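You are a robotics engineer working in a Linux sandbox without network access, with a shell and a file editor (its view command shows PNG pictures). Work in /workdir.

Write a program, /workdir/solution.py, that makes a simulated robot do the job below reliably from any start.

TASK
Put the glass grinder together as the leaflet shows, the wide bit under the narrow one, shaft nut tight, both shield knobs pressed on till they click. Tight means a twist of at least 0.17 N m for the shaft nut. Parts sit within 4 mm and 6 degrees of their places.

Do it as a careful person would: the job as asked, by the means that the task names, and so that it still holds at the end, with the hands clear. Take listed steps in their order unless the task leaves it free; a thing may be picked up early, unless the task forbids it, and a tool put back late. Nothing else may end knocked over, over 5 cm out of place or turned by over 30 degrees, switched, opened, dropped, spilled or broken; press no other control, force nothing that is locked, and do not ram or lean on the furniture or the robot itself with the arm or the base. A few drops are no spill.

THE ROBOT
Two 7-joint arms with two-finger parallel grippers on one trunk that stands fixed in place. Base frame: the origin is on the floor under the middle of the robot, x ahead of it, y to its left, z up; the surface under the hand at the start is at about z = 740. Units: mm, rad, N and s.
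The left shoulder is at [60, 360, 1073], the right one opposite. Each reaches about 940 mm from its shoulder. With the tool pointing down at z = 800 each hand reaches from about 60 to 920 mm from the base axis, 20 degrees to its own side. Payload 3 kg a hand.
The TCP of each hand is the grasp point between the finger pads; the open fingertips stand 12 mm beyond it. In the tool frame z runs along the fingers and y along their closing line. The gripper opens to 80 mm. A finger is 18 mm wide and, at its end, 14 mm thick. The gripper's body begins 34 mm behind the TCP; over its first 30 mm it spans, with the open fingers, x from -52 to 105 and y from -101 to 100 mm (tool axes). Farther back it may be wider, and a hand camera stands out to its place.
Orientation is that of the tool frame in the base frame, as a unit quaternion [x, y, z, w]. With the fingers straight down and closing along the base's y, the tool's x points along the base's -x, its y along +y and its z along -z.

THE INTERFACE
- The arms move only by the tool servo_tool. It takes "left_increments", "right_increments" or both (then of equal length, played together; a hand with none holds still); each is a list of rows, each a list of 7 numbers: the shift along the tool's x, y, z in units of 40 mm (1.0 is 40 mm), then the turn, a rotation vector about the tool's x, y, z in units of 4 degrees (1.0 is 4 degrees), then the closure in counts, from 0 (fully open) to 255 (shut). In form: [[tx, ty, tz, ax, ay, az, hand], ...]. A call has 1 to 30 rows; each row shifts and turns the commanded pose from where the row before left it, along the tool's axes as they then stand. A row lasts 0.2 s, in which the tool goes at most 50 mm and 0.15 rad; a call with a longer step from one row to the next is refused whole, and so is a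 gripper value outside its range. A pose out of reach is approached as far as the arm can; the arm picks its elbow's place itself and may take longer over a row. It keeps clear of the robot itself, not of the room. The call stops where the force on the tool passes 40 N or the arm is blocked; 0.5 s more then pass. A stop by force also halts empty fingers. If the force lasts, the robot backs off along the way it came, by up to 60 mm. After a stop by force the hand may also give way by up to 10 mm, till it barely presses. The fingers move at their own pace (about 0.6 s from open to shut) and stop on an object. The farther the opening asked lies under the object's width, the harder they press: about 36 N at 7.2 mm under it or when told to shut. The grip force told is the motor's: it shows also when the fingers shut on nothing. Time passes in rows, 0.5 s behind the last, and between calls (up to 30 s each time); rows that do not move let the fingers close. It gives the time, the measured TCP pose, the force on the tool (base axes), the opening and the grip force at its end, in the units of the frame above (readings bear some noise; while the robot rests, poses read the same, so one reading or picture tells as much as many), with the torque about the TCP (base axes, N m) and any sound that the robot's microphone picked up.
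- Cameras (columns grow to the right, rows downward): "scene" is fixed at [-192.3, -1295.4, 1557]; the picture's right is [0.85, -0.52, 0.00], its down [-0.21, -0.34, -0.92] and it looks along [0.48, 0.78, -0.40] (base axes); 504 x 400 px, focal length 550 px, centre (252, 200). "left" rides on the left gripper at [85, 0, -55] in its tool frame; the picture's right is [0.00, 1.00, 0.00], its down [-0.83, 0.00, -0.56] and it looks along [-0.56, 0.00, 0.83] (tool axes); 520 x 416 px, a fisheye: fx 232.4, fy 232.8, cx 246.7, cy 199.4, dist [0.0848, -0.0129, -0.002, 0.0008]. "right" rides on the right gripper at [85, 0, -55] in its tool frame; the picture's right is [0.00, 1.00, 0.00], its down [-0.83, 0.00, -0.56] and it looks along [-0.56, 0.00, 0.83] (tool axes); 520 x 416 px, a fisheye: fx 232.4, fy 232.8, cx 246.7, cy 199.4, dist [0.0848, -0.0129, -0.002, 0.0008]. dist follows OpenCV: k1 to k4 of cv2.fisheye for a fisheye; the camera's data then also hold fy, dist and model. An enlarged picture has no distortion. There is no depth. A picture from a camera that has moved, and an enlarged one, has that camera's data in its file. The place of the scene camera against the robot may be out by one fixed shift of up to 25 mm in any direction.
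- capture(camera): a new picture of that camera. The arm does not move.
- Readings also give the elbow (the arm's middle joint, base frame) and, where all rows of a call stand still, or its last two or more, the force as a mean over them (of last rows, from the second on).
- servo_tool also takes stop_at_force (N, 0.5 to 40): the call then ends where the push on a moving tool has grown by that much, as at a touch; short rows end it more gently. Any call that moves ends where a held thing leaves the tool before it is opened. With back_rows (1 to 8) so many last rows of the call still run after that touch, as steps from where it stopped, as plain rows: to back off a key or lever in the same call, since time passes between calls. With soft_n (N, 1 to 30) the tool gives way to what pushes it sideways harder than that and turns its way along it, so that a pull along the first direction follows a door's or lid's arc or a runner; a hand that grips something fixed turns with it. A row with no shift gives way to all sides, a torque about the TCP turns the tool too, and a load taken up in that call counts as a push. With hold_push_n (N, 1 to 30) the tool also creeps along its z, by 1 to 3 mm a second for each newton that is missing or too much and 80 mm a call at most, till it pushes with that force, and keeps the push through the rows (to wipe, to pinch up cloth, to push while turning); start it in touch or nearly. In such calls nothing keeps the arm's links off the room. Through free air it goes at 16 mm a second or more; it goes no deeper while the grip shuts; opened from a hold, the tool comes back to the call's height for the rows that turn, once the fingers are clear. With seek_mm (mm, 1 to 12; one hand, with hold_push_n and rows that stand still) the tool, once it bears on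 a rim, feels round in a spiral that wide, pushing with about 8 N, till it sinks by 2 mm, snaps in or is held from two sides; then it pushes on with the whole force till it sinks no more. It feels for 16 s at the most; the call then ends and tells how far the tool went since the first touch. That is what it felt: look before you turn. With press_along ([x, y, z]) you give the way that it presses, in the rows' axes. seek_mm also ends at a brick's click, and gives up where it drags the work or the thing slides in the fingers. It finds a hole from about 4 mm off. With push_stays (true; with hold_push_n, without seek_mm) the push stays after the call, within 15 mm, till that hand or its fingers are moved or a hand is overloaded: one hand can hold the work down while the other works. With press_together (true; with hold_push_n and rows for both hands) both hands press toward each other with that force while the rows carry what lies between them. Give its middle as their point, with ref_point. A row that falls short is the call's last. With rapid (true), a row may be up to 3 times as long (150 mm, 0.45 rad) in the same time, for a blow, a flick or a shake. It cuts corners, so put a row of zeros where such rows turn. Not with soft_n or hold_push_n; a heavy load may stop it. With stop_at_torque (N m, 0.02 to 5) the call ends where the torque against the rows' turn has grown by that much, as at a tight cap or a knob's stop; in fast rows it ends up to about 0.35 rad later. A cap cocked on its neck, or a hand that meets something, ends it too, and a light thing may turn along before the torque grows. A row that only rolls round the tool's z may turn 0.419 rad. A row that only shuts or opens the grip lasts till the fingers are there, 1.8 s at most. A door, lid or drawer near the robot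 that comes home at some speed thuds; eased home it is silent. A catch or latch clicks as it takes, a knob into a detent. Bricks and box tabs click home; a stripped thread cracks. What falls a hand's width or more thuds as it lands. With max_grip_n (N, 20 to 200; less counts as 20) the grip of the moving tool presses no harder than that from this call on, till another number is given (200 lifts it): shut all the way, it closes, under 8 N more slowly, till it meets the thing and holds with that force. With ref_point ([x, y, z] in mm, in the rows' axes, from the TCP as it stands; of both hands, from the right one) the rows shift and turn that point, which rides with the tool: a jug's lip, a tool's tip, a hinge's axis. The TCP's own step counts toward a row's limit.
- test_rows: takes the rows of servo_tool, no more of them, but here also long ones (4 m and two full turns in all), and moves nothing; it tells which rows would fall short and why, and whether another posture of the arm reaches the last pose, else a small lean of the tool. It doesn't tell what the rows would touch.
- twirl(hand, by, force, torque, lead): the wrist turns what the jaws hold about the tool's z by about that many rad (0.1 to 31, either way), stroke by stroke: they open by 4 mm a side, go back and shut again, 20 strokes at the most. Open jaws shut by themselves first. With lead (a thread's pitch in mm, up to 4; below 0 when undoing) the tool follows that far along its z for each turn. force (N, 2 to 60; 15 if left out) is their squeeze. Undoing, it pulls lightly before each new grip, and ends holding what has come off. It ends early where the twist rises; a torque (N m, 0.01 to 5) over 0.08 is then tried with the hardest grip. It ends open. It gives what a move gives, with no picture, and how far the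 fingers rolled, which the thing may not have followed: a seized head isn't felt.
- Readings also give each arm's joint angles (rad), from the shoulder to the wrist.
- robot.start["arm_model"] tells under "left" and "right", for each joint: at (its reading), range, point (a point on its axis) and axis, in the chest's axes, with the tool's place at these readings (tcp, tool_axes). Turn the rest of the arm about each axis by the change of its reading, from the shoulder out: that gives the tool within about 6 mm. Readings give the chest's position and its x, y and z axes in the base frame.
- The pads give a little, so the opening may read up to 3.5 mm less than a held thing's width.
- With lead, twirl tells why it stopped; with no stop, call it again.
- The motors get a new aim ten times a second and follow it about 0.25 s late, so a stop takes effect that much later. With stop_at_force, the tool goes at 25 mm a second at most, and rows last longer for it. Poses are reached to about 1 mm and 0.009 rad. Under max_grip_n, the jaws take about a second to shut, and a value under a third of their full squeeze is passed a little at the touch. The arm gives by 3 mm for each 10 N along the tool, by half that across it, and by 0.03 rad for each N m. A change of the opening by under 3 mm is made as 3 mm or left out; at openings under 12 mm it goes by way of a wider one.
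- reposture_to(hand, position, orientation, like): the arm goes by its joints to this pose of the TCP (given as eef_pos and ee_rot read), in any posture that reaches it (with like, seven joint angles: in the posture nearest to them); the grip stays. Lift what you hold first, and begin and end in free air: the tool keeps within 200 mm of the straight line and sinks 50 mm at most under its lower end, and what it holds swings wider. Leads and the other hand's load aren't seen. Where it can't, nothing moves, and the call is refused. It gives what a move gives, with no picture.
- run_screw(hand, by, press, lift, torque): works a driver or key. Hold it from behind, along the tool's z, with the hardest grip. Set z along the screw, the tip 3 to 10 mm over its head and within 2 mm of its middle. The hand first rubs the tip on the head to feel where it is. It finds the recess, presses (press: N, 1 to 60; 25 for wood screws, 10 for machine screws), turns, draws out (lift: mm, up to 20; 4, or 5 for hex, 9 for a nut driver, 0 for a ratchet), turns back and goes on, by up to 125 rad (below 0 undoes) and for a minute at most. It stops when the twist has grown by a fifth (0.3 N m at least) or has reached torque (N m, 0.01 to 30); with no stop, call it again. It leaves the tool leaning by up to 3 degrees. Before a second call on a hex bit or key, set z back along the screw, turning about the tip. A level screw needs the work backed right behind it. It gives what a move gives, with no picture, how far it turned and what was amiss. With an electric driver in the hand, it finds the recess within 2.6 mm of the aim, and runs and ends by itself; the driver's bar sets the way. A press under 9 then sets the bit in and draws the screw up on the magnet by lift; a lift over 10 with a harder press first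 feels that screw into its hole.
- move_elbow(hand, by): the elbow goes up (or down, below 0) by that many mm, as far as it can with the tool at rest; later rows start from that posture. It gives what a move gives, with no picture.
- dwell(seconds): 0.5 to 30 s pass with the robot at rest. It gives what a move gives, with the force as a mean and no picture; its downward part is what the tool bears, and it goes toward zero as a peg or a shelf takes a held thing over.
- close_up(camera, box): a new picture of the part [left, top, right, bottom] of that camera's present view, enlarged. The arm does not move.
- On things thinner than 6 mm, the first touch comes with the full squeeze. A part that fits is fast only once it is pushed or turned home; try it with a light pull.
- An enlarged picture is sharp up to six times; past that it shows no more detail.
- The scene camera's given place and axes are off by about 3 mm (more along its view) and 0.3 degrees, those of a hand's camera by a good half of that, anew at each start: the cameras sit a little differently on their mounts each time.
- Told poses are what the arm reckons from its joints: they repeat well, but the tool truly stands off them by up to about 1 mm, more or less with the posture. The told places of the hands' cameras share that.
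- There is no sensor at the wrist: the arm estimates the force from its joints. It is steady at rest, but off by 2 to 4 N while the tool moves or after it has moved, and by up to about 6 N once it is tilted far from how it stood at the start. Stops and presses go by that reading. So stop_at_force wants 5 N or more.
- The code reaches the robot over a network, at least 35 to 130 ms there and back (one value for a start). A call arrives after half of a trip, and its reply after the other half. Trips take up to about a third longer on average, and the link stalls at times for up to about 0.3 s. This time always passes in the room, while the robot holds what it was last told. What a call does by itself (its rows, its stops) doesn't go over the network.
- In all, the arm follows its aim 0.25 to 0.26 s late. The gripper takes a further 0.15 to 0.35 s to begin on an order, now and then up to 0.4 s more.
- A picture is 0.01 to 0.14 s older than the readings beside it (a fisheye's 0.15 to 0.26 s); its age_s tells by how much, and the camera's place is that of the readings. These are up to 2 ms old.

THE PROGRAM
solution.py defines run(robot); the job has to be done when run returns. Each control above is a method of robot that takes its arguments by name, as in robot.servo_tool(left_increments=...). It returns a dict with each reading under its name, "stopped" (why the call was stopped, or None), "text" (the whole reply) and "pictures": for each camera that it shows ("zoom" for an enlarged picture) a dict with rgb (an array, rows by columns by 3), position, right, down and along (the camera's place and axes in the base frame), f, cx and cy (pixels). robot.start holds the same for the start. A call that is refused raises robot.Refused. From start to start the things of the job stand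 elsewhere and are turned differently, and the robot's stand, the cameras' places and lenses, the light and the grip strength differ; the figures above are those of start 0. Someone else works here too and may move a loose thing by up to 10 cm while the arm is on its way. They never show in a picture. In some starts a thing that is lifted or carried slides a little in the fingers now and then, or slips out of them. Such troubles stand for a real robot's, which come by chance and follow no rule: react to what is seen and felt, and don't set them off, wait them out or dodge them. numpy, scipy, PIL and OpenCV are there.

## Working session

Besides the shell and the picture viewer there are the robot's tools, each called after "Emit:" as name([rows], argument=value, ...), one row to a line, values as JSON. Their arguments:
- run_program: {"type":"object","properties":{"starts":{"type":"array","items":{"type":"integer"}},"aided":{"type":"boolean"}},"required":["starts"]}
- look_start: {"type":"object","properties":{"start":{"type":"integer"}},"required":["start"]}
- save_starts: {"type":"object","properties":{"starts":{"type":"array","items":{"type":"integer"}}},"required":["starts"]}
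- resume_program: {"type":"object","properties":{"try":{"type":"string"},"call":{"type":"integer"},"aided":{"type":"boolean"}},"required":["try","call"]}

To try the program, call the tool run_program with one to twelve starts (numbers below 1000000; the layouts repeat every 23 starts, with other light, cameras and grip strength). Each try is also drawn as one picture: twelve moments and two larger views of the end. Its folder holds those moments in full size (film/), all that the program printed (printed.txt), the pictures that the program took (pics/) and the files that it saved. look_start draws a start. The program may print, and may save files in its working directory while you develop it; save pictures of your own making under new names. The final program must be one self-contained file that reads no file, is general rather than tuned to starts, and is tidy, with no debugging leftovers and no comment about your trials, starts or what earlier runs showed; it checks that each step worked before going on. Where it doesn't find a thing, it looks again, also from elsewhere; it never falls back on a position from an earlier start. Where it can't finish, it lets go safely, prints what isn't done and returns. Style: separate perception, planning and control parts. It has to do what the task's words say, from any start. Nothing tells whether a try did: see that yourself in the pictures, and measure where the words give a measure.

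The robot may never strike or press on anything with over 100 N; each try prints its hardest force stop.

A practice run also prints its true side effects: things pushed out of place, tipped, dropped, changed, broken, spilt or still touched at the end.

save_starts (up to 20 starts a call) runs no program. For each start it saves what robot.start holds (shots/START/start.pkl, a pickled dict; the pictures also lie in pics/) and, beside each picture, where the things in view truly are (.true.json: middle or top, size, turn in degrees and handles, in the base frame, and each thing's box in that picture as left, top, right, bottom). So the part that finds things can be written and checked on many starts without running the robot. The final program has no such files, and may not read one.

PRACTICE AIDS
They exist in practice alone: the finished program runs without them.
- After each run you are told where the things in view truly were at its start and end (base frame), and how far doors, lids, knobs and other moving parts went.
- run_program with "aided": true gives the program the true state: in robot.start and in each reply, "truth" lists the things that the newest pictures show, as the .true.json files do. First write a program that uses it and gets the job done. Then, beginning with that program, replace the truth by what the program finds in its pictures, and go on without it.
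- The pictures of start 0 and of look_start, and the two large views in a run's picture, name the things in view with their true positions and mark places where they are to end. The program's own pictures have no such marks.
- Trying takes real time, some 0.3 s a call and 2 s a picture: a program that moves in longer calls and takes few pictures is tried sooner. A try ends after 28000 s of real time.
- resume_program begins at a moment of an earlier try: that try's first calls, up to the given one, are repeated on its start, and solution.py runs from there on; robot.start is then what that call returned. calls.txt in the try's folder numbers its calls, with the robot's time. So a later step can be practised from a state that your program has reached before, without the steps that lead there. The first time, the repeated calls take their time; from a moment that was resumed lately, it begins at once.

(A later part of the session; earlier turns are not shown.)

```bash
cd /workdir; cat src/handle.py src/job.py
```

```text
from scout import *

# ======================================================================
# CONTROL: picking up, setting down and handing over
# ======================================================================

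TOUCH = 7.0
DRAGGING = 10.0
SLIDING = 28.0
STAND_OFF = 50.0


class Handler(Scout):
    """Takes parts up and passes them on, and checks each move by sight and by feel."""

    def fetch(self, thing, stance):
        """Picks a thing up and lifts it clear."""
        self.take_hold(thing, stance)
        self.lift(stance.arm)

    def take_hold(self, thing, stance):
        arm, grasp, kind = stance.arm, stance.grasp, thing.kind
        own, out = inverse(thing.pose) @ stance.tool, way_out(stance.tool)
        self.go(arm, withdrawn(arm, stance.tool, out * STAND_OFF))
        arm.set_opening(stance.opening)
        self.confirm(thing, arm.views(carry(thing.pose, kind.shape.corners)))
        tool = thing.pose @ own
        arm.slide(moved(tool, out * 25))
        if arm.feel(tool, TOUCH, 4.0):
            raise Mishap(f"the fingers met something on their way to the {kind.name}")
        arm.aim(tool)
        arm.grip(thing, grasp, inverse(grasp.pose))

    def confirm(self, thing, views):
        """Fits a standing thing's pose anew; it counts as lost if it is not there any more."""
        pose, score = find_near(thing.kind, thing.pose, views, self.scene.bodies(thing), patch(3, 1.2, X, Y))
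        if score < DOUBTFUL or thing.kind.gap(pose, thing.pose)[0] > 4:
            raise Loss(thing, "where it was")
        thing.pose = pose

    def lift(self, arm):
        """Draws the load out of whatever it stands in."""
        space, (shape, pose) = Space(self.obstacles()), arm.load.body
        rise = next((rise for rise in (22, 35, 50, 65) if space.room(shape, moved(pose, Z * rise), 2.0) > 0), 80)
        if arm.feel(withdrawn(arm, arm.pose, Z * rise), 15.0, 5.0):
            raise Mishap(f"the {arm.load.kind.name} is caught")
        arm.slide(withdrawn(arm, arm.pose, Z * 25))
        self.check_hold(arm)

    def check_hold(self, arm, views=None):
        """Measures how the load sits in the fingers, and whether it is there at all."""
        arm.check_grip()
        thing, kind = arm.load, arm.load.kind
        views = views or arm.views(carry(thing.pose, kind.shape.corners))
        pose, score = find_held(kind, arm.grasp.width, arm.hold, views, self.scene.bodies(thing))
        arm.hold, thing.pose = inverse(views[0].tool) @ pose, pose
        return score

    def lower(self, arm, pose):
        """Lets the load down to a pose; tells how far above it the load met something."""
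        tool = arm.bearing(pose)
        if arm.pose[2, 3] > tool[2, 3] + 14 and arm.feel(moved(tool, Z * 10), TOUCH, 4.0):
            return arm.pose[2, 3] - tool[2, 3]
        arm.feel(moved(tool, -Z * 1.5), TOUCH, 1.5)
        return arm.pose[2, 3] - tool[2, 3]

    def let_go(self, arm):
        """Opens the fingers and draws them clear."""
        arm.release()
        out = way_out(arm.pose)
        arm.slide(withdrawn(arm, arm.pose, out * STAND_OFF), 10.0)

    def set_down(self, arm, stance):
        """Puts the load on the table, and looks how it has come to rest; returns it."""
        thing, pose = arm.load, stance.part
        self.go(arm, arm.bearing(moved(pose, Z * 35)))
        self.check_hold(arm)
        arm.aim(arm.bearing(moved(pose, Z * 8)))
        self.lower(arm, pose)
        self.let_go(arm)
        self.forget(thing, may_stand=True)
        return self.look_for(thing.kind)

    def slide(self, group, handle, way):
        """Takes a group of things by one of them, slides it along the table, and measures it anew."""
        stance = plan_slide(self.arms, group, handle, way, self.obstacles(*group))
        if stance is None:
            raise Mishap(f"no hand can slide the {group[0].kind.name}")
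        arm, poses = stance.arm, [thing.pose for thing in group]
        self.take_hold(handle, stance)
        arm.load, start = None, arm.pose
        arm.feel(moved(start, way), SLIDING, 5.0)
        for thing, pose in zip(group, poses):
            thing.pose = moved(pose, (arm.pose - start)[:3, 3] * (1, 1, 0))
        self.let_go(arm)
        (self.measure_loads if group[0].kind in LOADS else self.measure_housing)(group)

    def drag(self, thing, start, end):
        """Draws a flat thing along the table under the fingertips."""
        arm = start.arm
        self.go(arm, withdrawn(arm, start.tool, Z * STAND_OFF))
        arm.set_opening(start.grasp.opening)
        self.confirm(thing, arm.views(carry(thing.pose, thing.kind.shape.corners)))
        arm.slide(moved(start.tool, Z * 10))
        arm.feel(moved(start.tool, -Z * (HOVER + 5)), TOUCH, 2.0)
        touch, way = arm.pose, end.tool[:3, 3] - start.tool[:3, 3]
        arm.press(DRAGGING, [touch] * 4 + straight(touch, moved(touch, way), 6.0))
        thing.pose = moved(thing.pose, (arm.pose[:3, 3] - touch[:3, 3]) * (1, 1, 0))
        arm.servo(straight(arm.pose, moved(arm.pose, Z * STAND_OFF), 8.0))
        self.confirm(thing, arm.views(carry(thing.pose, thing.kind.shape.corners)))

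    def hand_over(self, give, take):
        """Passes the load of one hand to the other."""
        giver, taker, thing = give.arm, take.arm, give.arm.load
        self.go(giver, give.tool)
        self.check_hold(giver)
        own = take.grasp.pose
        self.travel(taker, thing.pose @ own @ shift(0, 0, -65))
        taker.set_opening(take.grasp.opening + 6)
        views = taker.views(carry(thing.pose, thing.kind.shape.corners))
        blockers = [*self.scene.bodies(thing), (hand_shape(round(giver.opening)), giver.pose)]
        pose, _ = refit(thing.kind, thing.pose, views, blockers, belief((1.5, 1.5, 1.5), (0.7, 0.7, 0.7)))
        taker.slide(pose @ own @ shift(0, 0, -30))
        if taker.feel(pose @ own, TOUCH, 4.0):
            raise Mishap(f"the hands met over the {thing.kind.name}")
        taker.aim(pose @ own)
        taker.grip(thing, take.grasp, inverse(own))
        giver.release()
        giver.slide(giver.pose @ shift(0, 0, -65), 10.0)
        self.check_hold(taker)
from handle import *

# ======================================================================
# CONTROL: the job, step by step
# ======================================================================

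TRIES = 9
LIGHT_PUSH = 15.0
TWIST = 0.25
PITCH = 1.25


class Job(Handler):
    """Puts the grinder together. placed holds the parts that are in or on their seats, secured the steps felt to hold."""

    def __init__(self, robot):
        super().__init__(robot)
        self.steps, self.placed, self.secured, self.shunned = leaflet_steps(), {}, set(), []
        self.slid, self.reserved, self.vetted, self.sought = [], [], set(), set()

    @property
    def housing(self):
        return self.scene.of_kind(HOUSING)[0]

    def seat_of(self, step):
        """Where a step's part belongs, going by the housing and by the parts that take it."""
        home = self.housing.pose
        mates = [(mate, place) for mate, place in step.mates if mate in self.placed]
        if not mates:
            return home @ step.seat
        planned = np.array([(*place, step.seat[2, 3] + step.entry) for _, place in mates])
        actual = np.array([carry(inverse(home) @ self.placed[mate].pose @ inverse(mate.seat), point)
                           for (mate, _), point in zip(mates, planned)])
        swing = heading(actual[-1] - actual[0]) - heading(planned[-1] - planned[0])
        return home @ shift(*actual.mean(0)[:2]) @ turn(Z, swing) @ shift(*-planned.mean(0)[:2]) @ step.seat

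    def above(self, step, height):
        return moved(self.seat_of(step), Z * height)

    def offset(self, step, pose):
        """How far a pose of a step's part is beside its seat, above it, and turned against it."""
        seat = self.seat_of(step)
        way = carry(pose, step.kind.shape.centre) - carry(seat, step.kind.shape.centre)
        return length(way[:2]), way[2], step.kind.gap(pose, seat)[1]

    def refit_assembly(self, views, start, trust):
        """Fits the housing, with all that is on it, to pictures; tells how well they agree."""
        refit_group(self.scene, [self.housing, *self.placed.values()], views, start, trust)
        return agreement(HOUSING, self.housing.pose, views, self.scene.bodies(self.housing))

    def refit_mates(self, step, views):
        """Measures how the parts that take a step's part stand within the play of their own seats."""
        for mate in {mate for mate, _ in step.mates if mate in self.placed}:
            thing, lean = self.placed[mate], 1.0 if mate.kind is POST else 0.05
            trust = belief((0.4, 0.4, 0.1), (lean, lean, 0.3), pivot=-thing.kind.shape.centre)
            thing.pose, _ = refit(thing.kind, thing.pose, views, self.scene.bodies(thing), trust)

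    def route_for(self, step, thing, bodies=None):
        """The route of a thing to a step's seat, or to a free spot if there is no step."""
        bodies = bodies or self.obstacles(thing)
        spot = find_free_spot(self.arms, Space(bodies + self.reserved))
        return plan_route(self.arms, thing, step, step and self.above(step, step.short), Space(bodies), spot, self.shunned)

    def slidable(self):
        """The groups of things that can be slid aside, each with its handle and the directions in which it can go."""
        all_round = [(levelled(self.housing.pose, 0) @ turn(Z, yaw))[:3, 0] for yaw in range(0, 360, 18)]
        groups = [([self.housing, *self.placed.values()], self.housing, all_round)]
        rack = self.scene.of_kind(RACK) + self.loose(WIDE_GUARD) + self.loose(NARROW_GUARD)
        if len(rack) == 1 + len(LOADS[RACK]):
            groups.append((rack, rack[2], [side * unit(rack[0].pose[:3, 1] * (1, 1, 0)) for side in SIDES]))
        return groups

    def loose(self, kind):
        return [thing for thing in self.scene.of_kind(kind) if thing not in self.placed.values()]

    def held(self):
        return next((arm.load for arm in self.arms if arm.load), None)

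    def advance(self, thing, route):
        """Does the next leg of a route."""
        if route.drag:
            self.drag(thing, route.pick, route.drag)
        elif route.pick.arm.load is None:
            self.shunned.append(route.pick.tool)
            self.fetch(thing, route.pick)
        elif route.rest:
            self.vetted.add(self.set_down(route.pick.arm, route.rest))
        else:
            self.hand_over(route.give, route.take)

    def set_aside(self, thing):
        """Moves a small thing, held or not, to a free place."""
        while thing in self.scene.things:
            route = self.route_for(None, thing)
            if route is None:
                raise Mishap(f"no hand can move the {thing.kind.name}")
            self.advance(thing, route)

    def make_room(self, thing):
        """Slides a large neighbour away from a thing that no hand can get at."""
        plan = plan_room(self.arms, thing, self.slidable(), self.scene)
        if plan is None:
            self.vetted.add(thing)
            raise Mishap(f"no hand can get at the {thing.kind.name}")
        group, handle, way, in_the_way = plan
        self.reserved += displaced(group, 0) + displaced(group, way)
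        for other in in_the_way:
            self.set_aside(other)
        self.slid.append((group[0].kind, group[0].centre))
        self.slide(group, handle, way)

    def bring_out(self, thing):
        """Gets a hemmed-in thing within the hands' reach."""
        if not self.held() and self.route_for(None, thing) is None:
            self.make_room(thing)
        if thing.kind.can_be_set_down:
            self.set_aside(thing)

    def slide_back(self):
        """Undoes the last slide that made room."""
        kind, home = self.slid[-1]
        for group, handle, _ in self.slidable():
            if group[0].kind is kind and length(home - group[0].centre) > 8:
                self.slide(group, handle, (home - group[0].centre) * (1, 1, 0))
        self.slid.pop()
        self.reserved = self.reserved if self.slid else []

    def first_stranded(self):
        """The first small part that no hand could bring to its seat when its turn comes, or None."""
        seats = {}
        for step in self.steps:
            for thing in [thing for thing in self.loose(step.kind) if thing not in seats and step not in self.placed][:1]:
                if thing.kind.can_be_set_down and thing not in self.vetted:
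                    bodies = [(other.kind.shape, seats.get(other, other.pose)) for other in self.scene.things if other is not thing]
                    if self.route_for(step, thing, self.scene.fixtures + bodies) is None:
                        return thing
                    self.vetted.add(thing)
                seats[thing] = self.seat_of(step)
        return None

    def clear_the_way(self):
        """Finds what is missing, and brings out what the growing assembly would shut in."""
        for kind in LOOSE_KINDS:
            if len(self.scene.of_kind(kind)) < LOOSE_KINDS.count(kind) and kind not in self.sought:
                self.sought.add(kind)
                self.look_for(kind)
                self.sought.remove(kind)
        while thing := self.held() or self.first_stranded():
            self.bring_out(thing)
        while self.slid:
            self.slide_back()
        return True

    def take_up(self, step):
        """Gets a step's part into a hand that can seat it; returns the stance in which it can."""
        for _ in range(12):
            things = [self.held()] if self.held() else self.loose(step.kind)
            routes = [(route, thing) for thing in things if thing.kind is step.kind and (route := self.route_for(step, thing))]
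            route, thing = min(routes, key=lambda pair: pair[0].cost, default=(None, things[0]))
            if route is None:
                self.bring_out(thing)
            elif route.place and route.pick.arm.load:
                return route.place
            else:
                self.advance(thing, route)
        raise Mishap(f"the {step.name} does not come to lie as needed")

    def line_up(self, stance, step):
        """Brings a hand's load right over its seat, going by sight."""
        arm, shape, space = stance.arm, step.kind.shape, Space(self.obstacles())
        arm.hold = inverse(stance.tool) @ self.above(step, step.short)
        height = next(height for height in itertools.count(step.entry + 30, 10)
                      if space.room(shape, self.above(step, height), 10) >= 10)
        self.go(arm, withdrawn(arm, arm.bearing(self.seat_of(step)), Z * height))
        wide = arm.views(carry(self.housing.pose, HOUSING.shape.corners))
        self.refit_assembly(wide, levelled(self.housing.pose, TABLE), belief((2, 2, 1), (0.3, 0.3, 0.5)))
        self.check_hold(arm)
        arm.slide(withdrawn(arm, arm.bearing(self.seat_of(step)), Z * height))
        if arm.feel(arm.bearing(self.above(step, step.entry + 5)), TOUCH, 5.0):
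            raise Mishap(f"the {step.name} met something on its way down")
        close = arm.views(np.vstack([carry(pose, shape.corners) for pose in (self.above(step, step.entry - 10), arm.load.pose)]))
        self.check_hold(arm, close)
        self.refit_assembly(wide + close, self.housing.pose, belief((0.7, 0.7, 0.5), (0.15, 0.15, 0.2)))
        self.refit_mates(step, wide + close)
        arm.aim(arm.bearing(self.above(step, step.entry + 2.5)))

    def insert(self, arm, step, short):
        """Lets the load down till it is short mm above its seat; where it catches, feels for the way and pushes."""
        if step.push > LIGHT_PUSH:
            arm.set_opening(0)
        left = self.lower(arm, self.above(step, short))
        for _ in range(5):
            if left < 3 and (step in self.secured or not step.clicks):
                break
            self.push(arm, step, seek_mm=3)
            before, left = left, self.offset(step, arm.load.pose)[1] - short
            if before - left < 1.5:
                break
        if 1.2 < left < 3 or left < 3 and step.clicks and step not in self.secured:
            self.push(arm, step)

    def push(self, arm, step, **options):
        reply = arm.press(step.push, [arm.pose] * (2 if options else 8), **options)
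        if step.clicks and "click" in reply["text"]:
            self.secured.add(step)

    def screw_down(self, arm, step):
        """Starts the load on its thread and turns it till it is tight."""
        thing = arm.load
        if self.offset(step, thing.pose)[1] > step.entry and self.lower(arm, self.above(step, step.entry - 4)) > 5:
            self.push(arm, step, seek_mm=3)
        arm.load = None
        self.placed[step] = thing
        for _ in range(5):
            stopped = arm.act("twirl", hand=arm.name, by=31, force=15, torque=TWIST, lead=PITCH)["stopped"]
            if "rose to the torque" in str(stopped):
                self.secured.add(step)
                break
        thing.pose = self.seat_of(step)

    def drive(self, arm, step, short):
        """Puts the load, which is lined up, into its seat and lets it go."""
        thing = arm.load
        if step.screwed:
            self.screw_down(arm, step)
        else:
            self.insert(arm, step, short)
            if self.offset(step, thing.pose)[1] > step.entry - 2.5:
                raise Mishap(f"the {step.name} does not go into its seat")
        self.placed[step] = thing
        self.let_go(arm)
        self.inspect(step, arm.views(carry(thing.pose, thing.kind.shape.corners)))

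    def drive_on(self, step):
        """Takes a new hold of a part that stands proud of its seat, and drives it on."""
        thing = self.placed[step]
        stance = plan_regrip(self.arms, step, self.seat_of(step), Space(self.obstacles(thing)))
        if stance is None:
            raise Mishap(f"no hand can get at the {step.name}")
        height = self.offset(step, thing.pose)[1]
        thing.pose = self.above(step, height)
        stance.tool = moved(stance.tool, Z * height)
        self.take_hold(thing, stance)
        del self.placed[step]
        self.drive(stance.arm, step, 0.0)

    def inspect(self, step, views):
        """Measures how far a placed part is above its seat; it is lost if it is not there at all."""
        thing = self.placed[step]
        for _ in range(2):
            pose, score = find_seated(step, self.seat_of(step), views, self.scene.bodies(thing))
            beside, height, angle = self.offset(step, pose)
            if score > DOUBTFUL and beside < 3.5 and angle < (5 if height < 3 else 20):
                thing.pose = pose if height > 2.5 else self.seat_of(step)
                return
            views = self.look_at(thing.centre, 15 + 1.1 * thing.kind.shape.radius, 2, thing, earlier=views)
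        raise Loss(thing, "in its seat")

    def is_done(self, step):
        return (step in self.placed and self.offset(step, self.placed[step].pose)[1] < 1
                and (step in self.secured or not (step.screwed or step.clicks)))

    def forget(self, thing, may_stand):
        super().forget(thing, may_stand)
        self.placed = {step: part for step, part in self.placed.items() if part is not thing}
        self.secured &= set(self.placed)

    def recover(self):
        """Draws the hands up from whatever they have met."""
        for arm in self.arms:
            if arm.pose[2, 3] < 1020:
                with contextlib.suppress(Mishap):
                    arm.servo(straight(arm.pose, withdrawn(arm, arm.pose, Z * 40), 5.0), stop_at_force=30)

    def attempt(self, step):
        """Works on a step; tells whether it is done."""
        for kind in list(self.lost):
            self.look_for(kind)
        if self.is_done(step):
            while self.slid:
                self.slide_back()
            return True
        if step in self.placed:
            self.drive_on(step)
        elif self.loose(step.kind):
            stance = self.take_up(step)
            self.line_up(stance, step)
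            self.drive(stance.arm, step, step.short)
        else:
            self.look_for(step.kind)
        return False

    def persist(self, name, work):
        """Does some work till it tells that it is done, over again after mishaps; tells whether it got done."""
        self.shunned = []
        for _ in range(TRIES):
            try:
                if work():
                    return True
            except Mishap as mishap:
                print(f"{name}: {mishap}")
                if isinstance(mishap, Loss):
                    self.forget(mishap.thing, mishap.may_stand)
                self.recover()
        return False

    def do(self, step):
        return self.persist(step.name, lambda: self.attempt(step)) or self.is_done(step)

    def put_down(self, arm):
        """Leaves a hand's load on a free part of the table."""
        spot = find_free_spot(self.arms, Space(self.obstacles()))
        tool = moved(arm.pose, spot - arm.load.centre)
        corners = np.vstack([carry(tool @ arm.hold, arm.load.kind.shape.corners), carry(tool, hand_shape(80).corners)])
        tool = moved(tool, Z * (TABLE - corners[:, 2].min()))
        self.go(arm, moved(tool, Z * 40))
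        arm.feel(moved(tool, -Z * 3), TOUCH, 3.0)
        self.let_go(arm)

    def leave(self):
        """Empties the hands and draws them clear."""
        for arm in self.arms:
            if arm.load:
                self.put_down(arm)
        for arm in self.arms:
            self.park(arm)
        return True

    def assemble(self):
        """Does the steps in their order as far as it can; returns those that are not done."""
        if self.persist("survey", self.survey):
            self.persist("clearing the way", self.clear_the_way)
            for step in self.steps:
                if not self.do(step):
                    break
        self.persist("leaving", self.leave)
        return [step for step in self.steps if not self.is_done(step)]


def run(robot):
    undone = Job(robot).assemble()
    print("Not done: " + ", ".join(step.name for step in undone) if undone else "The grinder is put together.")
```

```bash
cd /workdir; cat src/geom.py src/parts.py; cat dev/log.py dev/mk.sh dev/e5.py dev/res.sh
```

```text
import contextlib
import functools
import itertools
import math
from dataclasses import dataclass, field, replace

import cv2
import numpy as np
from scipy.spatial import ConvexHull
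from scipy.spatial.transform import Rotation

# ======================================================================
# GEOMETRY: poses are 4 x 4 matrices in mm; angles are in degrees
# ======================================================================

cv2.setNumThreads(1)
X, Y, Z = np.eye(3)
SAME = np.eye(4)
SIDES = (-1, 1)


def shift(x=0.0, y=0.0, z=0.0):
    pose = SAME.copy()
    pose[:3, 3] = x, y, z
    return pose


def turn(axis, degrees):
    pose = SAME.copy()
    pose[:3, :3] = cv2.Rodrigues(np.asarray(axis, float) * math.radians(degrees))[0]
    return pose


def frame(rotation, origin):
    pose = SAME.copy()
    pose[:3, :3], pose[:3, 3] = rotation, origin
    return pose


def inverse(pose):
    return frame(pose[:3, :3].T, -pose[:3, :3].T @ pose[:3, 3])


def moved(pose, offset):
    return frame(pose[:3, :3], pose[:3, 3] + offset)


def carry(pose, points):
    return np.asarray(points, float) @ pose[:3, :3].T + pose[:3, 3]


def dot(a, b):
    return np.einsum("...i,...i", a, b)


def cross(a, b):
    return a[..., [1, 2, 0]] * b[..., [2, 0, 1]] - a[..., [2, 0, 1]] * b[..., [1, 2, 0]]


def unit(vectors):
    vectors = np.asarray(vectors, float)
    return vectors / (np.sqrt(dot(vectors, vectors))[..., None] + 1e-12)


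def length(vector):
    return math.hypot(*vector)


def rotvec(rotation):
    return Rotation.from_matrix(rotation).as_rotvec()


def nudged(pose, step, about):
    """The pose shifted by step[:3] and turned by the rotation vector step[3:] about a point."""
    rotation = cv2.Rodrigues(np.asarray(step[3:], float))[0]
    return frame(rotation @ pose[:3, :3], about + rotation @ (pose[:3, 3] - about) + step[:3])


def angle_of(cosine):
    return math.degrees(math.acos(min(max(cosine, -1.0), 1.0)))


def angle_between(a, b):
    return angle_of(np.dot(a, b) / (length(a) * length(b) + 1e-12))


def gap(a, b):
    """Distance and angle between two poses."""
    return length(a[:3, 3] - b[:3, 3]), angle_of(((a[:3, :3] * b[:3, :3]).sum() - 1) / 2)


def between(a, b, share):
    rotation = a[:3, :3] @ cv2.Rodrigues(rotvec(a[:3, :3].T @ b[:3, :3]) * share)[0]
    return frame(rotation, a[:3, 3] + share * (b[:3, 3] - a[:3, 3]))


def heading(vector):
    return math.degrees(math.atan2(vector[1], vector[0]))


def flat_pose(x, y, z, yaw):
    return shift(x, y, z) @ turn(Z, yaw)


def levelled(pose, z):
    return flat_pose(*pose[:2, 3], z, heading(pose[:3, 0]))


def ring(count):
    """Level unit vectors, evenly spread."""
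    angles = (np.arange(count) + 0.5) * 2 * math.pi / count
    return np.stack([np.cos(angles), np.sin(angles), 0 * angles], 1)


class Shape:
    """A rigid body of boxes and turned pieces: its edges for the cameras, its bulk for the planner."""

    def __init__(self, spacing):
        self.spacing = spacing
        self.boxes = np.zeros((0, 2, 3))
        self.rods = np.zeros((0, 5))
        self.skin = np.zeros((0, 3))
        # Edge samples: point, tangent, the two face normals, radius, side of a round flank, weight.
        self.edges = np.zeros((0, 15))

    def _add_edges(self, points, tangent, first, second, radius=0.0, side=0.0, weight=1.0):
        rows = np.zeros((len(points), 15))
        rows[:, 0:3], rows[:, 3:6], rows[:, 6:9], rows[:, 9:12] = points, tangent, first, second
        rows[:, 12:] = radius, side, weight
        if weight > 0:
            self.edges = np.vstack([self.edges, rows])

    def line(self, a, b, first, second, radius=0.0, side=0.0, weight=1.0):
        """A straight edge between two faces with the given normals."""
        way = np.subtract(b, a)
        count = max(2, round(length(way) / self.spacing))
        points = a + np.outer((np.arange(count) + 0.5) / count, way)
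        self._add_edges(points, unit(way), first, second, radius, side, weight)
        return self

    def circle(self, radius, z, first=(0, 1), second=(-1, 0), at=(0, 0), weight=1.0):
        """A round edge between two faces, whose normals are given as (outward, upward)."""
        out = ring(max(12, round(2 * math.pi * radius / self.spacing)))
        self._add_edges(out * radius + (*at, z), np.cross(Z, out), out * first[0] + Z * first[1],
                        out * second[0] + Z * second[1], weight=weight)
        return self

    def box(self, xs, ys, zs, rounding=0.0, weight=1.0, foot=0.5):
        """A box between the given bounds; foot weighs the edges on which it stands."""
        bounds = np.sort(np.array([xs, ys, zs], float), axis=1).T
        self.boxes = np.vstack([self.boxes, [bounds]])
        for axis, si, sj in itertools.product(range(3), (0, 1), (0, 1)):
            i, j = (axis + 1) % 3, (axis + 2) % 3
            first, second = np.eye(3)[i] * (2 * si - 1), np.eye(3)[j] * (2 * sj - 1)
            a, b = ends = bounds.copy()
            ends[:, i], ends[:, j] = bounds[si, i], bounds[sj, j]
            self.skin = np.vstack([self.skin, np.linspace(a, b, math.ceil(length(b - a) / (2 * self.spacing)) + 1)])
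            inward, along = -rounding * (first + second), rounding * np.eye(3)[axis]
            share = foot if first[2] + second[2] < 0 else 1.0
            self.line(a + inward + along, b + inward - along, first, second, rounding, 0, weight * share)
        return self

    def turned(self, profile, at=(0, 0), weight=1.0, foot=0.5):
        """A body of revolution; the profile of (radius, z) runs outward, upward and then inward."""
        profile = np.array(profile, float)
        steps = np.diff(profile, axis=0)
        normals = unit(np.stack([steps[:, 1], -steps[:, 0]], 1))
        for k in range(1, len(profile) - 1):
            share = foot if profile[k, 1] == profile[:, 1].min() else 1.0
            if np.cross((*steps[k - 1], 0), (*steps[k], 0))[2] < 0:
                share *= 0.5
            self.circle(*profile[k], normals[k - 1], normals[k], at, weight * share)
        for (r0, z0), (r1, z1) in zip(profile[:-1], profile[1:]):
            if z1 <= z0:
                continue
            self.rods = np.vstack([self.rods, [*at, min(r0, r1), z0, z1]])
            for side in (-1, 1) if r0 == r1 else ():
                self.line((*at, z0), (*at, z1), 0, 0, r0, side, weight)
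            for radius, z in np.linspace((r0, z0), (r1, z1), math.ceil((z1 - z0) / (6 * self.spacing)) + 1):
                self.skin = np.vstack([self.skin, ring(16) * radius + (*at, z)])
        return self

    def joined(self, other, offset):
        """Adds another body, shifted."""
        self.boxes = np.vstack([self.boxes, other.boxes + offset])
        self.rods = np.vstack([self.rods, other.rods + (*offset[:2], 0, offset[2], offset[2])])
        self.skin = np.vstack([self.skin, other.skin + offset])
        self.edges = np.vstack([self.edges, other.edges + (*offset, *[0] * 12)])
        return self

    def bounds(self):
        return np.array([self.skin.min(0), self.skin.max(0)])

    def centre(self):
        return self.bounds.mean(0)

    def radius(self):
        return length(self.bounds[1] - self.bounds[0]) / 2

    def corners(self):
        """The corners of its convex hull."""
        return self.skin[ConvexHull(self.skin).vertices]

    def cases(self):
        """The bounds of its boxes and of its rods."""
        radii = self.rods[:, 2:3]
        low, high = (np.hstack([self.rods[:, :2] + side * radii, self.rods[:, end, None]]) for side, end in ((-1, 3), (1, 4)))
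        return np.vstack([self.boxes, np.stack([low, high], 1)])

    def pieces(self):
        """The eight corners of each of these cases."""
        picks = np.array(list(itertools.product((0, 1), repeat=3)))
        return self.cases[:, picks, np.arange(3)]

    def extent(self, pose):
        """The middle and the half sizes of an upright box around the body in a pose."""
        return np.array([carry(pose, self.centre), abs(pose[:3, :3]) @ (self.bounds[1] - self.centre)])

    def distance(self, points, margin=np.inf):
        """How far each point (own frame) is from the body, up to a margin; negative inside."""
        near = ((self.cases[:, 0] < points.max(0) + margin) & (self.cases[:, 1] > points.min(0) - margin)).all(1)
        boxes, rods = self.boxes[near[:len(self.boxes)]], self.rods[near[len(self.boxes):]]
        x, y, z = points.T[:, None]
        gaps, least = [], np.full(len(points), margin)
        if len(boxes):
            low, high = boxes.transpose(1, 2, 0)[..., None]
            gaps.append([np.maximum(low[k] - values, values - high[k]) for k, values in enumerate((x, y, z))])
        if len(rods):
            u, v, radius, low, high = rods.T[..., None]
            gaps.append([np.sqrt((x - u) ** 2 + (y - v) ** 2) - radius, np.maximum(low - z, z - high)])
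        for beyond in gaps:
            outside = np.sqrt(sum(np.maximum(each, 0) ** 2 for each in beyond))
            least = np.minimum(least, (outside + np.minimum(functools.reduce(np.maximum, beyond), 0)).min(0))
        return least

    def near(self, points, margin):
        """Those of the points (own frame) that lie within a margin of its bounds."""
        inside = abs(points - self.centre) < self.bounds[1] - self.centre + margin
        return points[inside[:, 0] & inside[:, 1] & inside[:, 2]]

    def crossings(self, starts, ways, near):
        """How far along each ray (own frame) it enters, and leaves, each of the chosen cases."""
        boxes, rods = self.boxes[near[:len(self.boxes)]], self.rods[near[len(self.boxes):]]
        start, way = starts.T[:, None], (ways.T + 1e-9)[:, None]
        if len(boxes):
            a, b = ((boxes[:, end].T[..., None] + inset - start) / way for end, inset in ((0, 0.45), (1, -0.45)))
            yield np.minimum(a, b).max(0), np.maximum(a, b).min(0)
        if len(rods):
            u, v, radius, low, high = rods.T[..., None]
            x, y, slope = start[0] - u, start[1] - v, way[0] ** 2 + way[1] ** 2
            middle = -(x * way[0] + y * way[1]) / slope
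            half = np.sqrt(np.maximum(middle ** 2 - (x * x + y * y - (radius - 0.3) ** 2) / slope, 0))
            a, b = (low - start[2]) / way[2], (high - start[2]) / way[2]
            yield np.maximum(middle - half, np.minimum(a, b)), np.minimum(middle + half, np.maximum(a, b))

    def hides(self, points, eye, lead=2.0):
        """For each point (own frame): does this body stand between it and the eye, the eye's own case left aside?"""
        hidden = np.zeros(len(points), bool)
        if not len(points):
            return hidden
        near = ((self.cases[:, 0] < np.maximum(points.max(0), eye))
                & (self.cases[:, 1] > np.minimum(points.min(0), eye))).all(1)
        rays = eye - points
        far = np.sqrt(dot(rays, rays))
        for enter, leave in self.crossings(points, rays / far[:, None], near):
            hidden |= (np.maximum(enter, lead) < np.minimum(leave, far - 28)).any(0)
        return hidden

    def tops(self, pose, points):
        """How far above each point the top of the body in a pose is; minus infinity beside it."""
        crossings = self.crossings(carry(inverse(pose), points), pose[2:3, :3], np.ones(len(self.cases), bool))
        return np.max([np.where(enter < leave, leave, -np.inf).max(0) for enter, leave in crossings], axis=0)

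    def squashed(self, axis, ratio):
        """Its edges alone, drawn together along an axis."""
        shape = Shape(self.spacing)
        shape.skin, shape.edges = self.skin, self.edges.copy()
        shape.edges[:, :3] -= (1 - ratio) * np.outer((self.edges[:, :3] - self.centre) @ axis, axis)
        shape.edges[:, 12] *= ratio
        return shape

    def outline(self, edges, eye):
        """Those of some edge samples that are in sight of the eye: points, outward ways, weights, which are contours."""
        look = unit(eye - edges[:, :3])
        first, second = dot(edges[:, 6:9], look), dot(edges[:, 9:12], look)
        facing = (edges[:, 13] != 0) | (np.maximum(first, second) > 0.05)
        edges, look, contour = edges[facing], look[facing], np.minimum(first, second)[facing] < 0.05
        point, tangent, ridge = edges[:, :3], edges[:, 3:6], unit(edges[:, 6:9] + edges[:, 9:12])
        radius, side, weight = edges[:, 12:].T
        sideways = cross(tangent, look)
        slant = np.sqrt(dot(sideways, sideways)) + 1e-9
        sideways /= slant[:, None]
        outward = sideways * np.where(side != 0, side, np.where(dot(sideways, ridge) < 0, -1, 1))[:, None]
        sine = np.minimum(radius / (slant * length(eye - self.centre)), 1)[:, None]
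        grazing = outward * np.sqrt(1 - sine ** 2) + cross(sideways, tangent) * sine
        point = point + radius[:, None] * np.where(contour[:, None], grazing, ridge)
        weight = weight * np.where(contour, 1.0, 0.6 / (1 + 2 * radius) ** 2) * np.minimum(3 * slant, 1)
        keep = np.flatnonzero(weight > 0.04)
        keep = keep[~self.hides(point[keep], eye)]
        return point[keep], outward[keep], weight[keep], contour[keep]


def clearance(shape, pose, other, other_pose, cap):
    """The gap between two bodies, up to cap; negative where they overlap."""
    relative = inverse(pose) @ other_pose
    least = cap
    for body, points in ((shape, carry(relative, other.skin)), (other, carry(inverse(relative), shape.skin))):
        points = body.near(points, max(least, 0.0))
        if len(points):
            least = min(least, body.distance(points, max(least, 0.0)).min())
    return least
from geom import *

# ======================================================================
# THE KIT: each part's frame lies under its middle, upright as assembled
# ======================================================================

TABLE = 740.0
DECK = 70.0


def housing_shape():
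    """Origin under the shaft; the long slot is at the back, toward +y."""
    shape = Shape(2.5).box((-120, 120), (-90, 100), (5, DECK), 4.6).box((-110, 110), (-80, 90), (0, 5), weight=0)
    shape.turned([(0, DECK), (6.4, DECK), (6.4, 85), (4, 85), (4, 149.2), (3.2, 150), (0, 150)])
    for a in SIDES:
        shape.turned([(0, DECK), (10.5, DECK), (10.5, 92), (7.7, 92), (6.4, 90.9), (6.4, DECK)], (107 * a, 0))
        shape.box((-83.8, 83.8), (90 + 1.8 * a, 90 + 5.45 * a), (DECK, 84.2), 1.5)
        for b in SIDES:
            shape.box((105 * a + 1.8 * b, 105 * a + 5.45 * b), (18.2, 81.8), (DECK, 84.2), 1.5)
            shape.box((91 * a, 96 * a), (55 * b, 75 * b), (DECK, 77), 1.8)
            shape.box((68 * a, 88 * a), (76 * b, 81 * b), (DECK, 77), 1.8)
    return shape


def tray_shape():
    """What stands inside it is white on white, so those edges count for little."""
    shape = Shape(2.0).box((-90, 90), (-75, 75), (0, 3.7), 0.3, weight=0.3)
< truncated lines 345-542 >
...ray", tray_shape(), "white", [SAME, ROUND_ABOUT], bears=True, coloured=0.4, pinches=[
    Pinch(shift(0, 73.5, 14), 3, (60, 10)), Pinch(shift(88.5, 0, 14) @ ACROSS, 3, (45, 10))])
GRID = Kind("work grid", grid_shape(), "grey", bears=True, pinches=[Pinch(shift(42.5, 0, 11) @ ACROSS, 4, (75, 6))])
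SHIELD = Kind("eye shield", shield_shape(), "grey", [SAME, ROUND_ABOUT], bears=True, pinches=[
    Pinch(shift(0, 0, 12), 12, (30, 8)), Pinch(shift(0, 0, 12) @ ACROSS, 60, (6, 8), 1.5)])
SEAL = round_kind("shaft seal", ring_shape(12, 8, 0.9, 4.15, 0.1), "red", [SAME, OVER], [SAME, ON_BACK], squeeze=3.0)
WIDE_BIT = round_kind("wide bit", ring_shape(12.55, 25, 0.5, 4.2, 1, (4, 21)), "brass", [SAME, OVER], [SAME, ON_BACK])
NARROW_BIT = round_kind("narrow bit", ring_shape(8.5, 20, 0.5, 4.2, 1, (7, 13)), "brass", [SAME, OVER], [SAME, ON_BACK])
NUT = round_kind("shaft nut", ring_shape(12.4, 12, 0.2, 4.2, 0.1), "black", [SAME, OVER], [SAME, ON_BACK])
KNOB = round_kind("shield knob", knob_shape(), "black", [SAME], [SAME, ON_BACK, OVER])
POST = Kind("shield post", post_shape(), "grey", lies=[SAME, turn(X, 88.5)], is_round=True, coloured=0.0,
            pinches=[Pinch(shift(0, 0, 60), 12, (0, 50), bulge=6)])
FILLER = block_kind("filler block", "blue", 24, 16, 25, 1)
SPONGE = block_kind("wick sponge", "yellow", 24, 16, 42, 1.5, squeeze=3.5)
WIDE_GUARD, NARROW_GUARD = (block_kind(name, "yellow", width, 3, 85, 0.5, (turn(X, 2.5), ON_BACK), is_slim=True, wobble=4.0)
                            for name, width in (("wide guard", 160), ("narrow guard", 56)))
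FENCE = Kind("fence", fence_shape(), "orange", [SAME, ROUND_ABOUT], [SAME, ON_BACK, OVER], is_slim=True, pinches=[
    Pinch(shift(0, 0, 15.5), 12, (55, 8.5)), Pinch(shift(0, 0, 15.5) @ ON_BACK, 17, (36, 6))])

# The holders, and what stands in them when the kit is laid out.
LOADS = {BOARD: [(POST, (0, 27.5, 14)), (POST, (0, -27.5, 14))],
         RACK: [(WIDE_GUARD, (0, -45, 12)), (NARROW_GUARD, (0, 0, 12)), (NARROW_GUARD, (0, 45, 12))]}


def loaded(holder, colour):
    shape = Shape(holder.shape.spacing).joined(holder.shape, np.zeros(3))
    for kind, offset in LOADS[holder]:
        shape.joined(kind.shape, np.array(offset))
    return Kind(holder.name, shape, colour, coloured=0.3)


@dataclass(eq=False)
class Step:
    """A part's seat in the housing's frame.

    It begins to engage entry mm above the seat. Its mates are the earlier steps whose parts take it, each with the
    place where they meet. The first grasp takes it no farther than short mm above the seat, with up to push N.
    """
    name: str
    kind: Kind
    seat: np.ndarray
    entry: float
    mates: list = field(default_factory=list)
    short: float = 0.0
    push: float = 12.0
    screwed: bool = False
    clicks: bool = False


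def leaflet_steps():
    """The leaflet's steps, in its order."""
    tray = Step("water tray", TRAY, shift(0, 0, DECK), 15)
    grids = [Step("work grid", GRID, turn(Z, 90 - 90 * a) @ shift(45, 0, 94), 6, [(tray, (68 * a, 52 * b)) for b in SIDES])
             for a in SIDES]
    posts = [Step("shield post", POST, shift(107 * a, 0, DECK), 22) for a in SIDES]
    pins = [(post, (107 * a, 0)) for a, post in zip(SIDES, posts)]
    return [
        tray,
        Step("shaft seal", SEAL, shift(0, 0, 85), 65, short=25, push=28),
        Step("filler block", FILLER, shift(0, -23, 74), 6, [(tray, (12 * a, -23)) for a in SIDES]),
        Step("wick sponge", SPONGE, shift(0, 23, 74), 6, [(tray, (12 * a, 23)) for a in SIDES]),
        Step("wide bit", WIDE_BIT, shift(0, 0, 93), 57),
        Step("narrow bit", NARROW_BIT, shift(0, 0, 118), 32),
        Step("shaft nut", NUT, shift(0, 0, 138), 12, screwed=True),
        *grids,
        Step("fence", FENCE, shift(0, -52, 92), 7, [(grid, (40 * a, -52)) for a, grid in zip(SIDES, grids)]),
        Step("wide guard", WIDE_GUARD, shift(0, 90, DECK), 14),
        *[Step("narrow guard", NARROW_GUARD, shift(105 * a, 50, DECK) @ ACROSS, 14) for a in SIDES],
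        *posts,
        Step("eye shield", SHIELD, shift(0, 0, 186), 12, pins),
        *[Step("shield knob", KNOB, shift(*place, 190), 8, [(post, place)], push=28, clicks=True) for post, place in pins]]


@dataclass(eq=False)
class Thing:
    """One piece of the kit, and where it is thought to be."""
    kind: Kind
    pose: np.ndarray

    @property
    def centre(self):
        return carry(self.pose, self.kind.shape.centre)

    @property
    def body(self):
        return self.kind.shape, self.pose
import pickle,time,traceback,sys
np.set_printoptions(precision=2,suppress=True,linewidth=200)
TK={'grinder housing':HOUSING,'shaft seal':SEAL,'wide grinding bit':WIDE_BIT,'narrow grinding bit':NARROW_BIT,'wick sponge':SPONGE,'filler block':FILLER,'straight fence':FENCE,'wide splash guard':WIDE_GUARD,'narrow splash guard':NARROW_GUARD,'work grid':GRID,'eye shield':SHIELD,'water tray':TRAY,'shield post':POST}
DEV={'n':0,'calls':0,'t0':time.time(),'log':open('log.txt','w'),'truth':[],'clock':0,'w':None}
def log(*a):
    print('[%d c%d t%.0f]'%(DEV['n'],DEV['calls'],DEV['clock']),*a,file=DEV['log']);DEV['log'].flush()
def truth_err(kind,pose):
    c=carry(pose,kind.shape.centre)
    ts=[t for t in DEV['truth'] if TK.get(t['name']) is kind]
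    if not ts: return ''
    t=min(ts,key=lambda t:length(c-t['centre']))
    return 'err %s tr(yaw %s tilt %s)'%((c-t['centre']).round(1),t.get('yaw'),t.get('tilt'))
def desc(kind,pose):
    return '%s %s yaw %.1f tilt %.1f %s'%(kind.name,carry(pose,kind.shape.centre).round(1),heading(pose[:3,0]),angle_between(pose[:3,2],Z),truth_err(kind,pose))
_call=Link.call
def call(self,name,**k):
    DEV['calls']+=1
    if time.time()-DEV['t0']>DEV.get('cap',5000) or DEV.get('mish',0)>DEV.get('most',12): raise RuntimeError('dev cap')
    r=_call(self,name,**k)
    DEV['clock']=self.readings.get('clock',0)
    if r.get('truth') and name=='close_up': DEV['truth']=r['truth'] if isinstance(r['truth'],list) else r['truth']['things']
    if name not in ('close_up','dwell') and (name!='reposture_to' or r.get('stopped')):
        opts={a:b for a,b in k.items() if 'increments' not in a}
        h=k.get('hand') or ('left' if 'left_increments' in k else 'right')
        extra=[l for l in r['text'].split('\n') if not l.startswith(('left_','right_','chest','clock','left joints','right joints','stops so far'))]
        if set(opts)-{'stop_at_force'} or r.get('stopped') or extra:
            log('  ',name,h,opts,self.readings[h+'_eef_pos'],'F',self.readings[h+'_ft_force'],'w',self.readings[h+'_grip_width'],self.readings[h+'_finger_force'],'|'.join(extra)[:420])
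    return r
Link.call=call
_pic=Arm.picture
def picture(self,box):
    v=_pic(self,box);v.n=DEV['n']
    p=self.link.readings['pictures']['zoom']
    w=DEV['w']
    pickle.dump(dict(pic={k:(cv2.imencode('.png',x)[1] if k=='rgb' else x) for k,x in p.items()},pos=self.reading('eef_pos'),opening=self.opening,hand=self.name,mount=self.camera.mount,gain=self.camera.gain,truth=DEV['truth'],
        things=[(t.kind.name,t.pose) for t in w.scene.things],hold=[(a.name,a.load.kind.name,a.hold) for a in w.arms if a.load],call=DEV['calls']),open('v%03d.pkl'%DEV['n'],'wb'))
    DEV['n']+=1
    return v
Arm.picture=picture
def wrap(cls,name,after):
    f=getattr(cls,name) if not isinstance(cls,dict) else cls[name]
    def g(*a,**k):
        t=time.process_time();r=f(*a,**k);after(r,time.process_time()-t,*a);return r
    if isinstance(cls,dict): cls[name]=g
    else: setattr(cls,name,g)
_init=Scout.__init__
def init(self,robot):
    _init(self,robot);DEV['w']=self
    pickle.dump(dict({k:v for k,v in robot.start.items() if k!='pictures'},cams={h:{k:v for k,v in robot.start['pictures'][h].items() if k!='rgb'} for h in ('left','right')}),open('start.pkl','wb'))
Scout.__init__=init
def dump_scene(w,name):
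    pickle.dump(dict(things=[(t.kind.name,t.pose) for t in w.scene.things],high=w.scene.high,mounts=[a.camera.mount for a in w.arms],gains=[a.camera.gain for a in w.arms]),open(name,'wb'))
wrap(Scout,'examine',lambda r,dt,*a:log('examine',desc(r[0].kind,r[0].pose),'score %.2f'%r[1],'%.1fs'%dt))
wrap(Scout,'find',lambda r,dt,s,k,*a:r or log('NOT FOUND',k.name))
import resource
wrap(Scout,'survey',lambda r,dt,w:(dump_scene(w,'scene.pkl'),log('survey done cpu %.0f real %.0f'%(dt,time.time()-DEV['t0']))))
wrap(Arm,'calibrate',lambda r,dt,a:log('calib',a.camera.mount[:3,3]-NOMINAL_MOUNT[:3,3]))
wrap(Scout,'measure_housing',lambda r,dt,w,m:log('housing',desc(HOUSING,m[0].pose)))
wrap(Scout,'measure_loads',lambda r,dt,w,m:[log('load',desc(t.kind,t.pose)) for t in m[1:]])

def dump_state(w,name,**k):
    pickle.dump(dict(things=[(t.kind.name,t.pose) for t in w.scene.things],high=w.scene.high,mounts=[a.camera.mount for a in w.arms],
      readings={a:b for a,b in w.link.readings.items() if a not in ('pictures','truth')},loads=[(w.scene.things.index(a.load),a.hold) if a.load else None for a in w.arms],**k),open(name,'wb'))
def _fp(r,dt,arm,target,space):
    if r is None:
        n='nopath%d.pkl'%DEV['calls'];dump_state(DEV['w'],n,arm=arm.name,target=target);log('NO PATH',n,arm.name,target[:3,3],'%.1fs'%dt)
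    elif dt>3: log('slow path %.1f'%dt)
wrap(globals(),'find_path',_fp)
_mi=Mishap.__init__
def mi(self,*a): Exception.__init__(self,*a);log('MISHAP',*a);DEV['mish']=DEV.get('mish',0)+1
Mishap.__init__=mi

def dump_job(w,name):
    dump_state(w,name,gains=[a.camera.gain for a in w.arms],closures=[a.closure for a in w.arms],secured=[w.steps.index(s) for s in w.secured],
       placed=[(w.steps.index(s),w.scene.things.index(t)) for s,t in w.placed.items()],calls=DEV['calls'],n=DEV['n'])
def resumed(robot,folder,name):
    d=pickle.load(open(folder+'/'+name,'rb'))
    st=pickle.load(open(folder+'/start.pkl','rb'));st.update(d['readings'])
    st.update({k:v for k,v in robot.start.items() if k!='pictures'})
    class R:
        start=st
        def __getattr__(s,n): return getattr(robot,n)
    st['pictures']={h:dict(p,rgb=np.zeros((416,520,3))) for h,p in st['cams'].items()}
    w=Job(R());KN={k.name:k for k in globals().values() if isinstance(k,Kind)}
    for k,T in d['things']: w.scene.add(KN[k],T)
    w.secured={w.steps[s] for s in d.get('secured',[s for s,t in d['placed']])}
    w.scene.high=d['high'];stand_walls(w.scene)
    for t in w.scene.of_kind(LEAFLET): w.scene.fixtures.append(leaflet_stand(t))
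    for a,m,g,c in zip(w.arms,d['mounts'],d['gains'],d['closures']): a.camera.mount,a.camera.gain,a.closure=m,g,c
    for s,t in d['placed']: w.placed[w.steps[s]]=w.scene.things[t]
    for s,t in w.placed.items():
        if 'secured' not in d: t.pose=w.housing.pose@s.seat
    DEV['calls']=d['calls'];DEV['n']=d['n'];w.at=name[5:7]
    return w
def rel(w,pose):
    T=inverse(w.housing.pose)@pose
    return 'inH %s'%(T[:3,3].round(1),)
def tl(tool): 
    l,y=lean_and_yaw(tool);return '%s yaw %.0f lean %.0f'%(tool[:3,3].round(),y,np.degrees(length(l)))
def before(cls,name,fn):
    f=getattr(cls,name)
    def g(*a,**k): fn(*a);return f(*a,**k)
    setattr(cls,name,g)
def _do(w,step):
    if w.is_done(step): return
    n='state%02d_%d.pkl'%(w.steps.index(step),DEV['calls']);dump_job(w,n);log('=====',step.name,n,'cpu %.0f real %.0f'%(time.process_time(),time.time()-DEV['t0']))
before(Job,'do',_do)
before(Job,'clear_the_way',lambda w:(dump_job(w,'stateCC_%d.pkl'%DEV['calls']),log('===== clear')))
wrap(globals(),'plan_room',lambda r,dt,arms,th,*a:log('room for',th.kind.name,r and (r[0][0].kind.name,r[2],[t.kind.name for t in r[3]]),'%.1fs'%dt))
wrap(globals(),'plan_route',lambda r,dt,arms,th,*a:(r is None or sys._getframe(3).f_code.co_name!='first_stranded') and log('route',th.kind.name,th.centre.round(),r and ('%.1f'%r.cost,r.pick.arm.name,tl(r.pick.tool),'rest '+tl(r.rest.tool) if r.rest else 'handover' if r.take else 'drag '+tl(r.drag.tool) if r.drag else 'direct '+tl(r.place.tool)),'%.1fs'%dt))
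wrap(globals(),'plan_regrip',lambda r,dt,*a:log('regrip',r and (r.arm.name,tl(r.tool)),'%.1fs'%dt))
wrap(globals(),'find_seated',lambda r,dt,step,seat,views,*a:log('   SEATED',np.round(DEV['w'].offset(step,r[0]),1),'s %.2f'%r[1],true_offset(DEV['w'],step),[v.n for v in views]))
def true_offset(w,step):
    hs=[t for t in DEV['truth'] if t['name']=='grinder housing'];ts=[t for t in DEV['truth'] if TK.get(t['name']) is step.kind]
    if not hs or not ts: return ''
    H=flat_pose(*hs[0]['centre'],heading(w.housing.pose[:3,0]))@shift(*-HOUSING.shape.centre);c=carry(H@step.seat,step.kind.shape.centre)
    t=min(ts,key=lambda t:length(c-t['centre']));return 'TRUE off %s tilt %s'%((t['centre']-c).round(),t['tilt'])
def dv(a,b,c): return (deviation(a,b,c)*[1,1,1,57.3,57.3,57.3]).round(1)
wrap(globals(),'refit',lambda r,dt,k,p,views,*a:log('   refit',desc(k,r[0]),'d',dv(r[0],p,k.shape.centre),'s %.2f'%r[1],[v.n for v in views]) if sys._getframe(2).f_code.co_name not in ('find_held','find_seated','measure_loads','find_near') else None)
wrap(globals(),'find_held',lambda r,dt,k,wd,hold,views,*a:log('   held',k.name,'d(tool)',dv(inverse(views[0].tool)@r[0],hold,k.shape.centre),truth_err(k,r[0]),'s %.2f'%r[1],[v.n for v in views],'%.1fs'%dt))
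wrap(Job,'refit_assembly',lambda r,dt,w,views,start,*a:log('   assembly d',dv(w.housing.pose,start,HOUSING.shape.centre),truth_err(HOUSING,w.housing.pose),'s %.2f'%r,[v.n for v in views],'%.1fs'%dt))
wrap(Handler,'lower',lambda r,dt,*a:log('   lowered, left %.1f'%r))
before(Arm,'check_grip',lambda a:log('   grip',a.opening,a.reading('finger_force')))
wrap(globals(),'find_near',lambda r,dt,k,p,views,*a:log('   near',desc(k,r[0]),'d',dv(r[0],p,k.shape.centre),'s %.2f'%r[1],[v.n for v in views]))
#!/bin/sh
# usage: mk.sh extra dev files
cd /workdir/dev
M=""
for m in geom parts vision survey kin space plan control scout handle job; do [ -f ../src/$m.py ] && M="$M ../src/$m.py"; done
python3 build.py $M "$@" && python3 -c "import ast;ast.parse(open('/workdir/solution.py').read())" && wc -l /workdir/solution.py
RESUME=None
def run(robot):
    try:
        w=resumed(robot,*RESUME) if RESUME else Job(robot)
        if not RESUME: w.persist('survey',w.survey)
        if not RESUME or w.at=='CC': w.persist('clear',w.clear_the_way)
        for step in w.steps:
            if not w.do(step):
                log('FAILED',step.name);dump_job(w,'failed%02d_%d.pkl'%(w.steps.index(step),DEV['calls']));break
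        w.persist('leave',w.leave)
        log('not done:',[s.name for s in w.steps if not w.is_done(s)]);dump_job(w,'end.pkl')
    except Exception: log(traceback.format_exc());print('EXC',traceback.format_exc()[-300:])
    log('END cpu %.0f real %.0f mem %d'%(time.process_time(),time.time()-DEV['t0'],resource.getrusage(0).ru_maxrss/1000))
#!/bin/sh
# usage: res.sh run stateprefix  -> builds solution.py that resumes there, prints call number
cd /workdir/dev
f=$(basename $(ls ../runs/$1/state$2_*.pkl | head -1))
sed "s|^RESUME=None|RESUME=('/workdir/runs/$1','$f')|" ${3:-e5.py} > /tmp/e_res.py
./mk.sh log.py /tmp/e_res.py; echo $f
```

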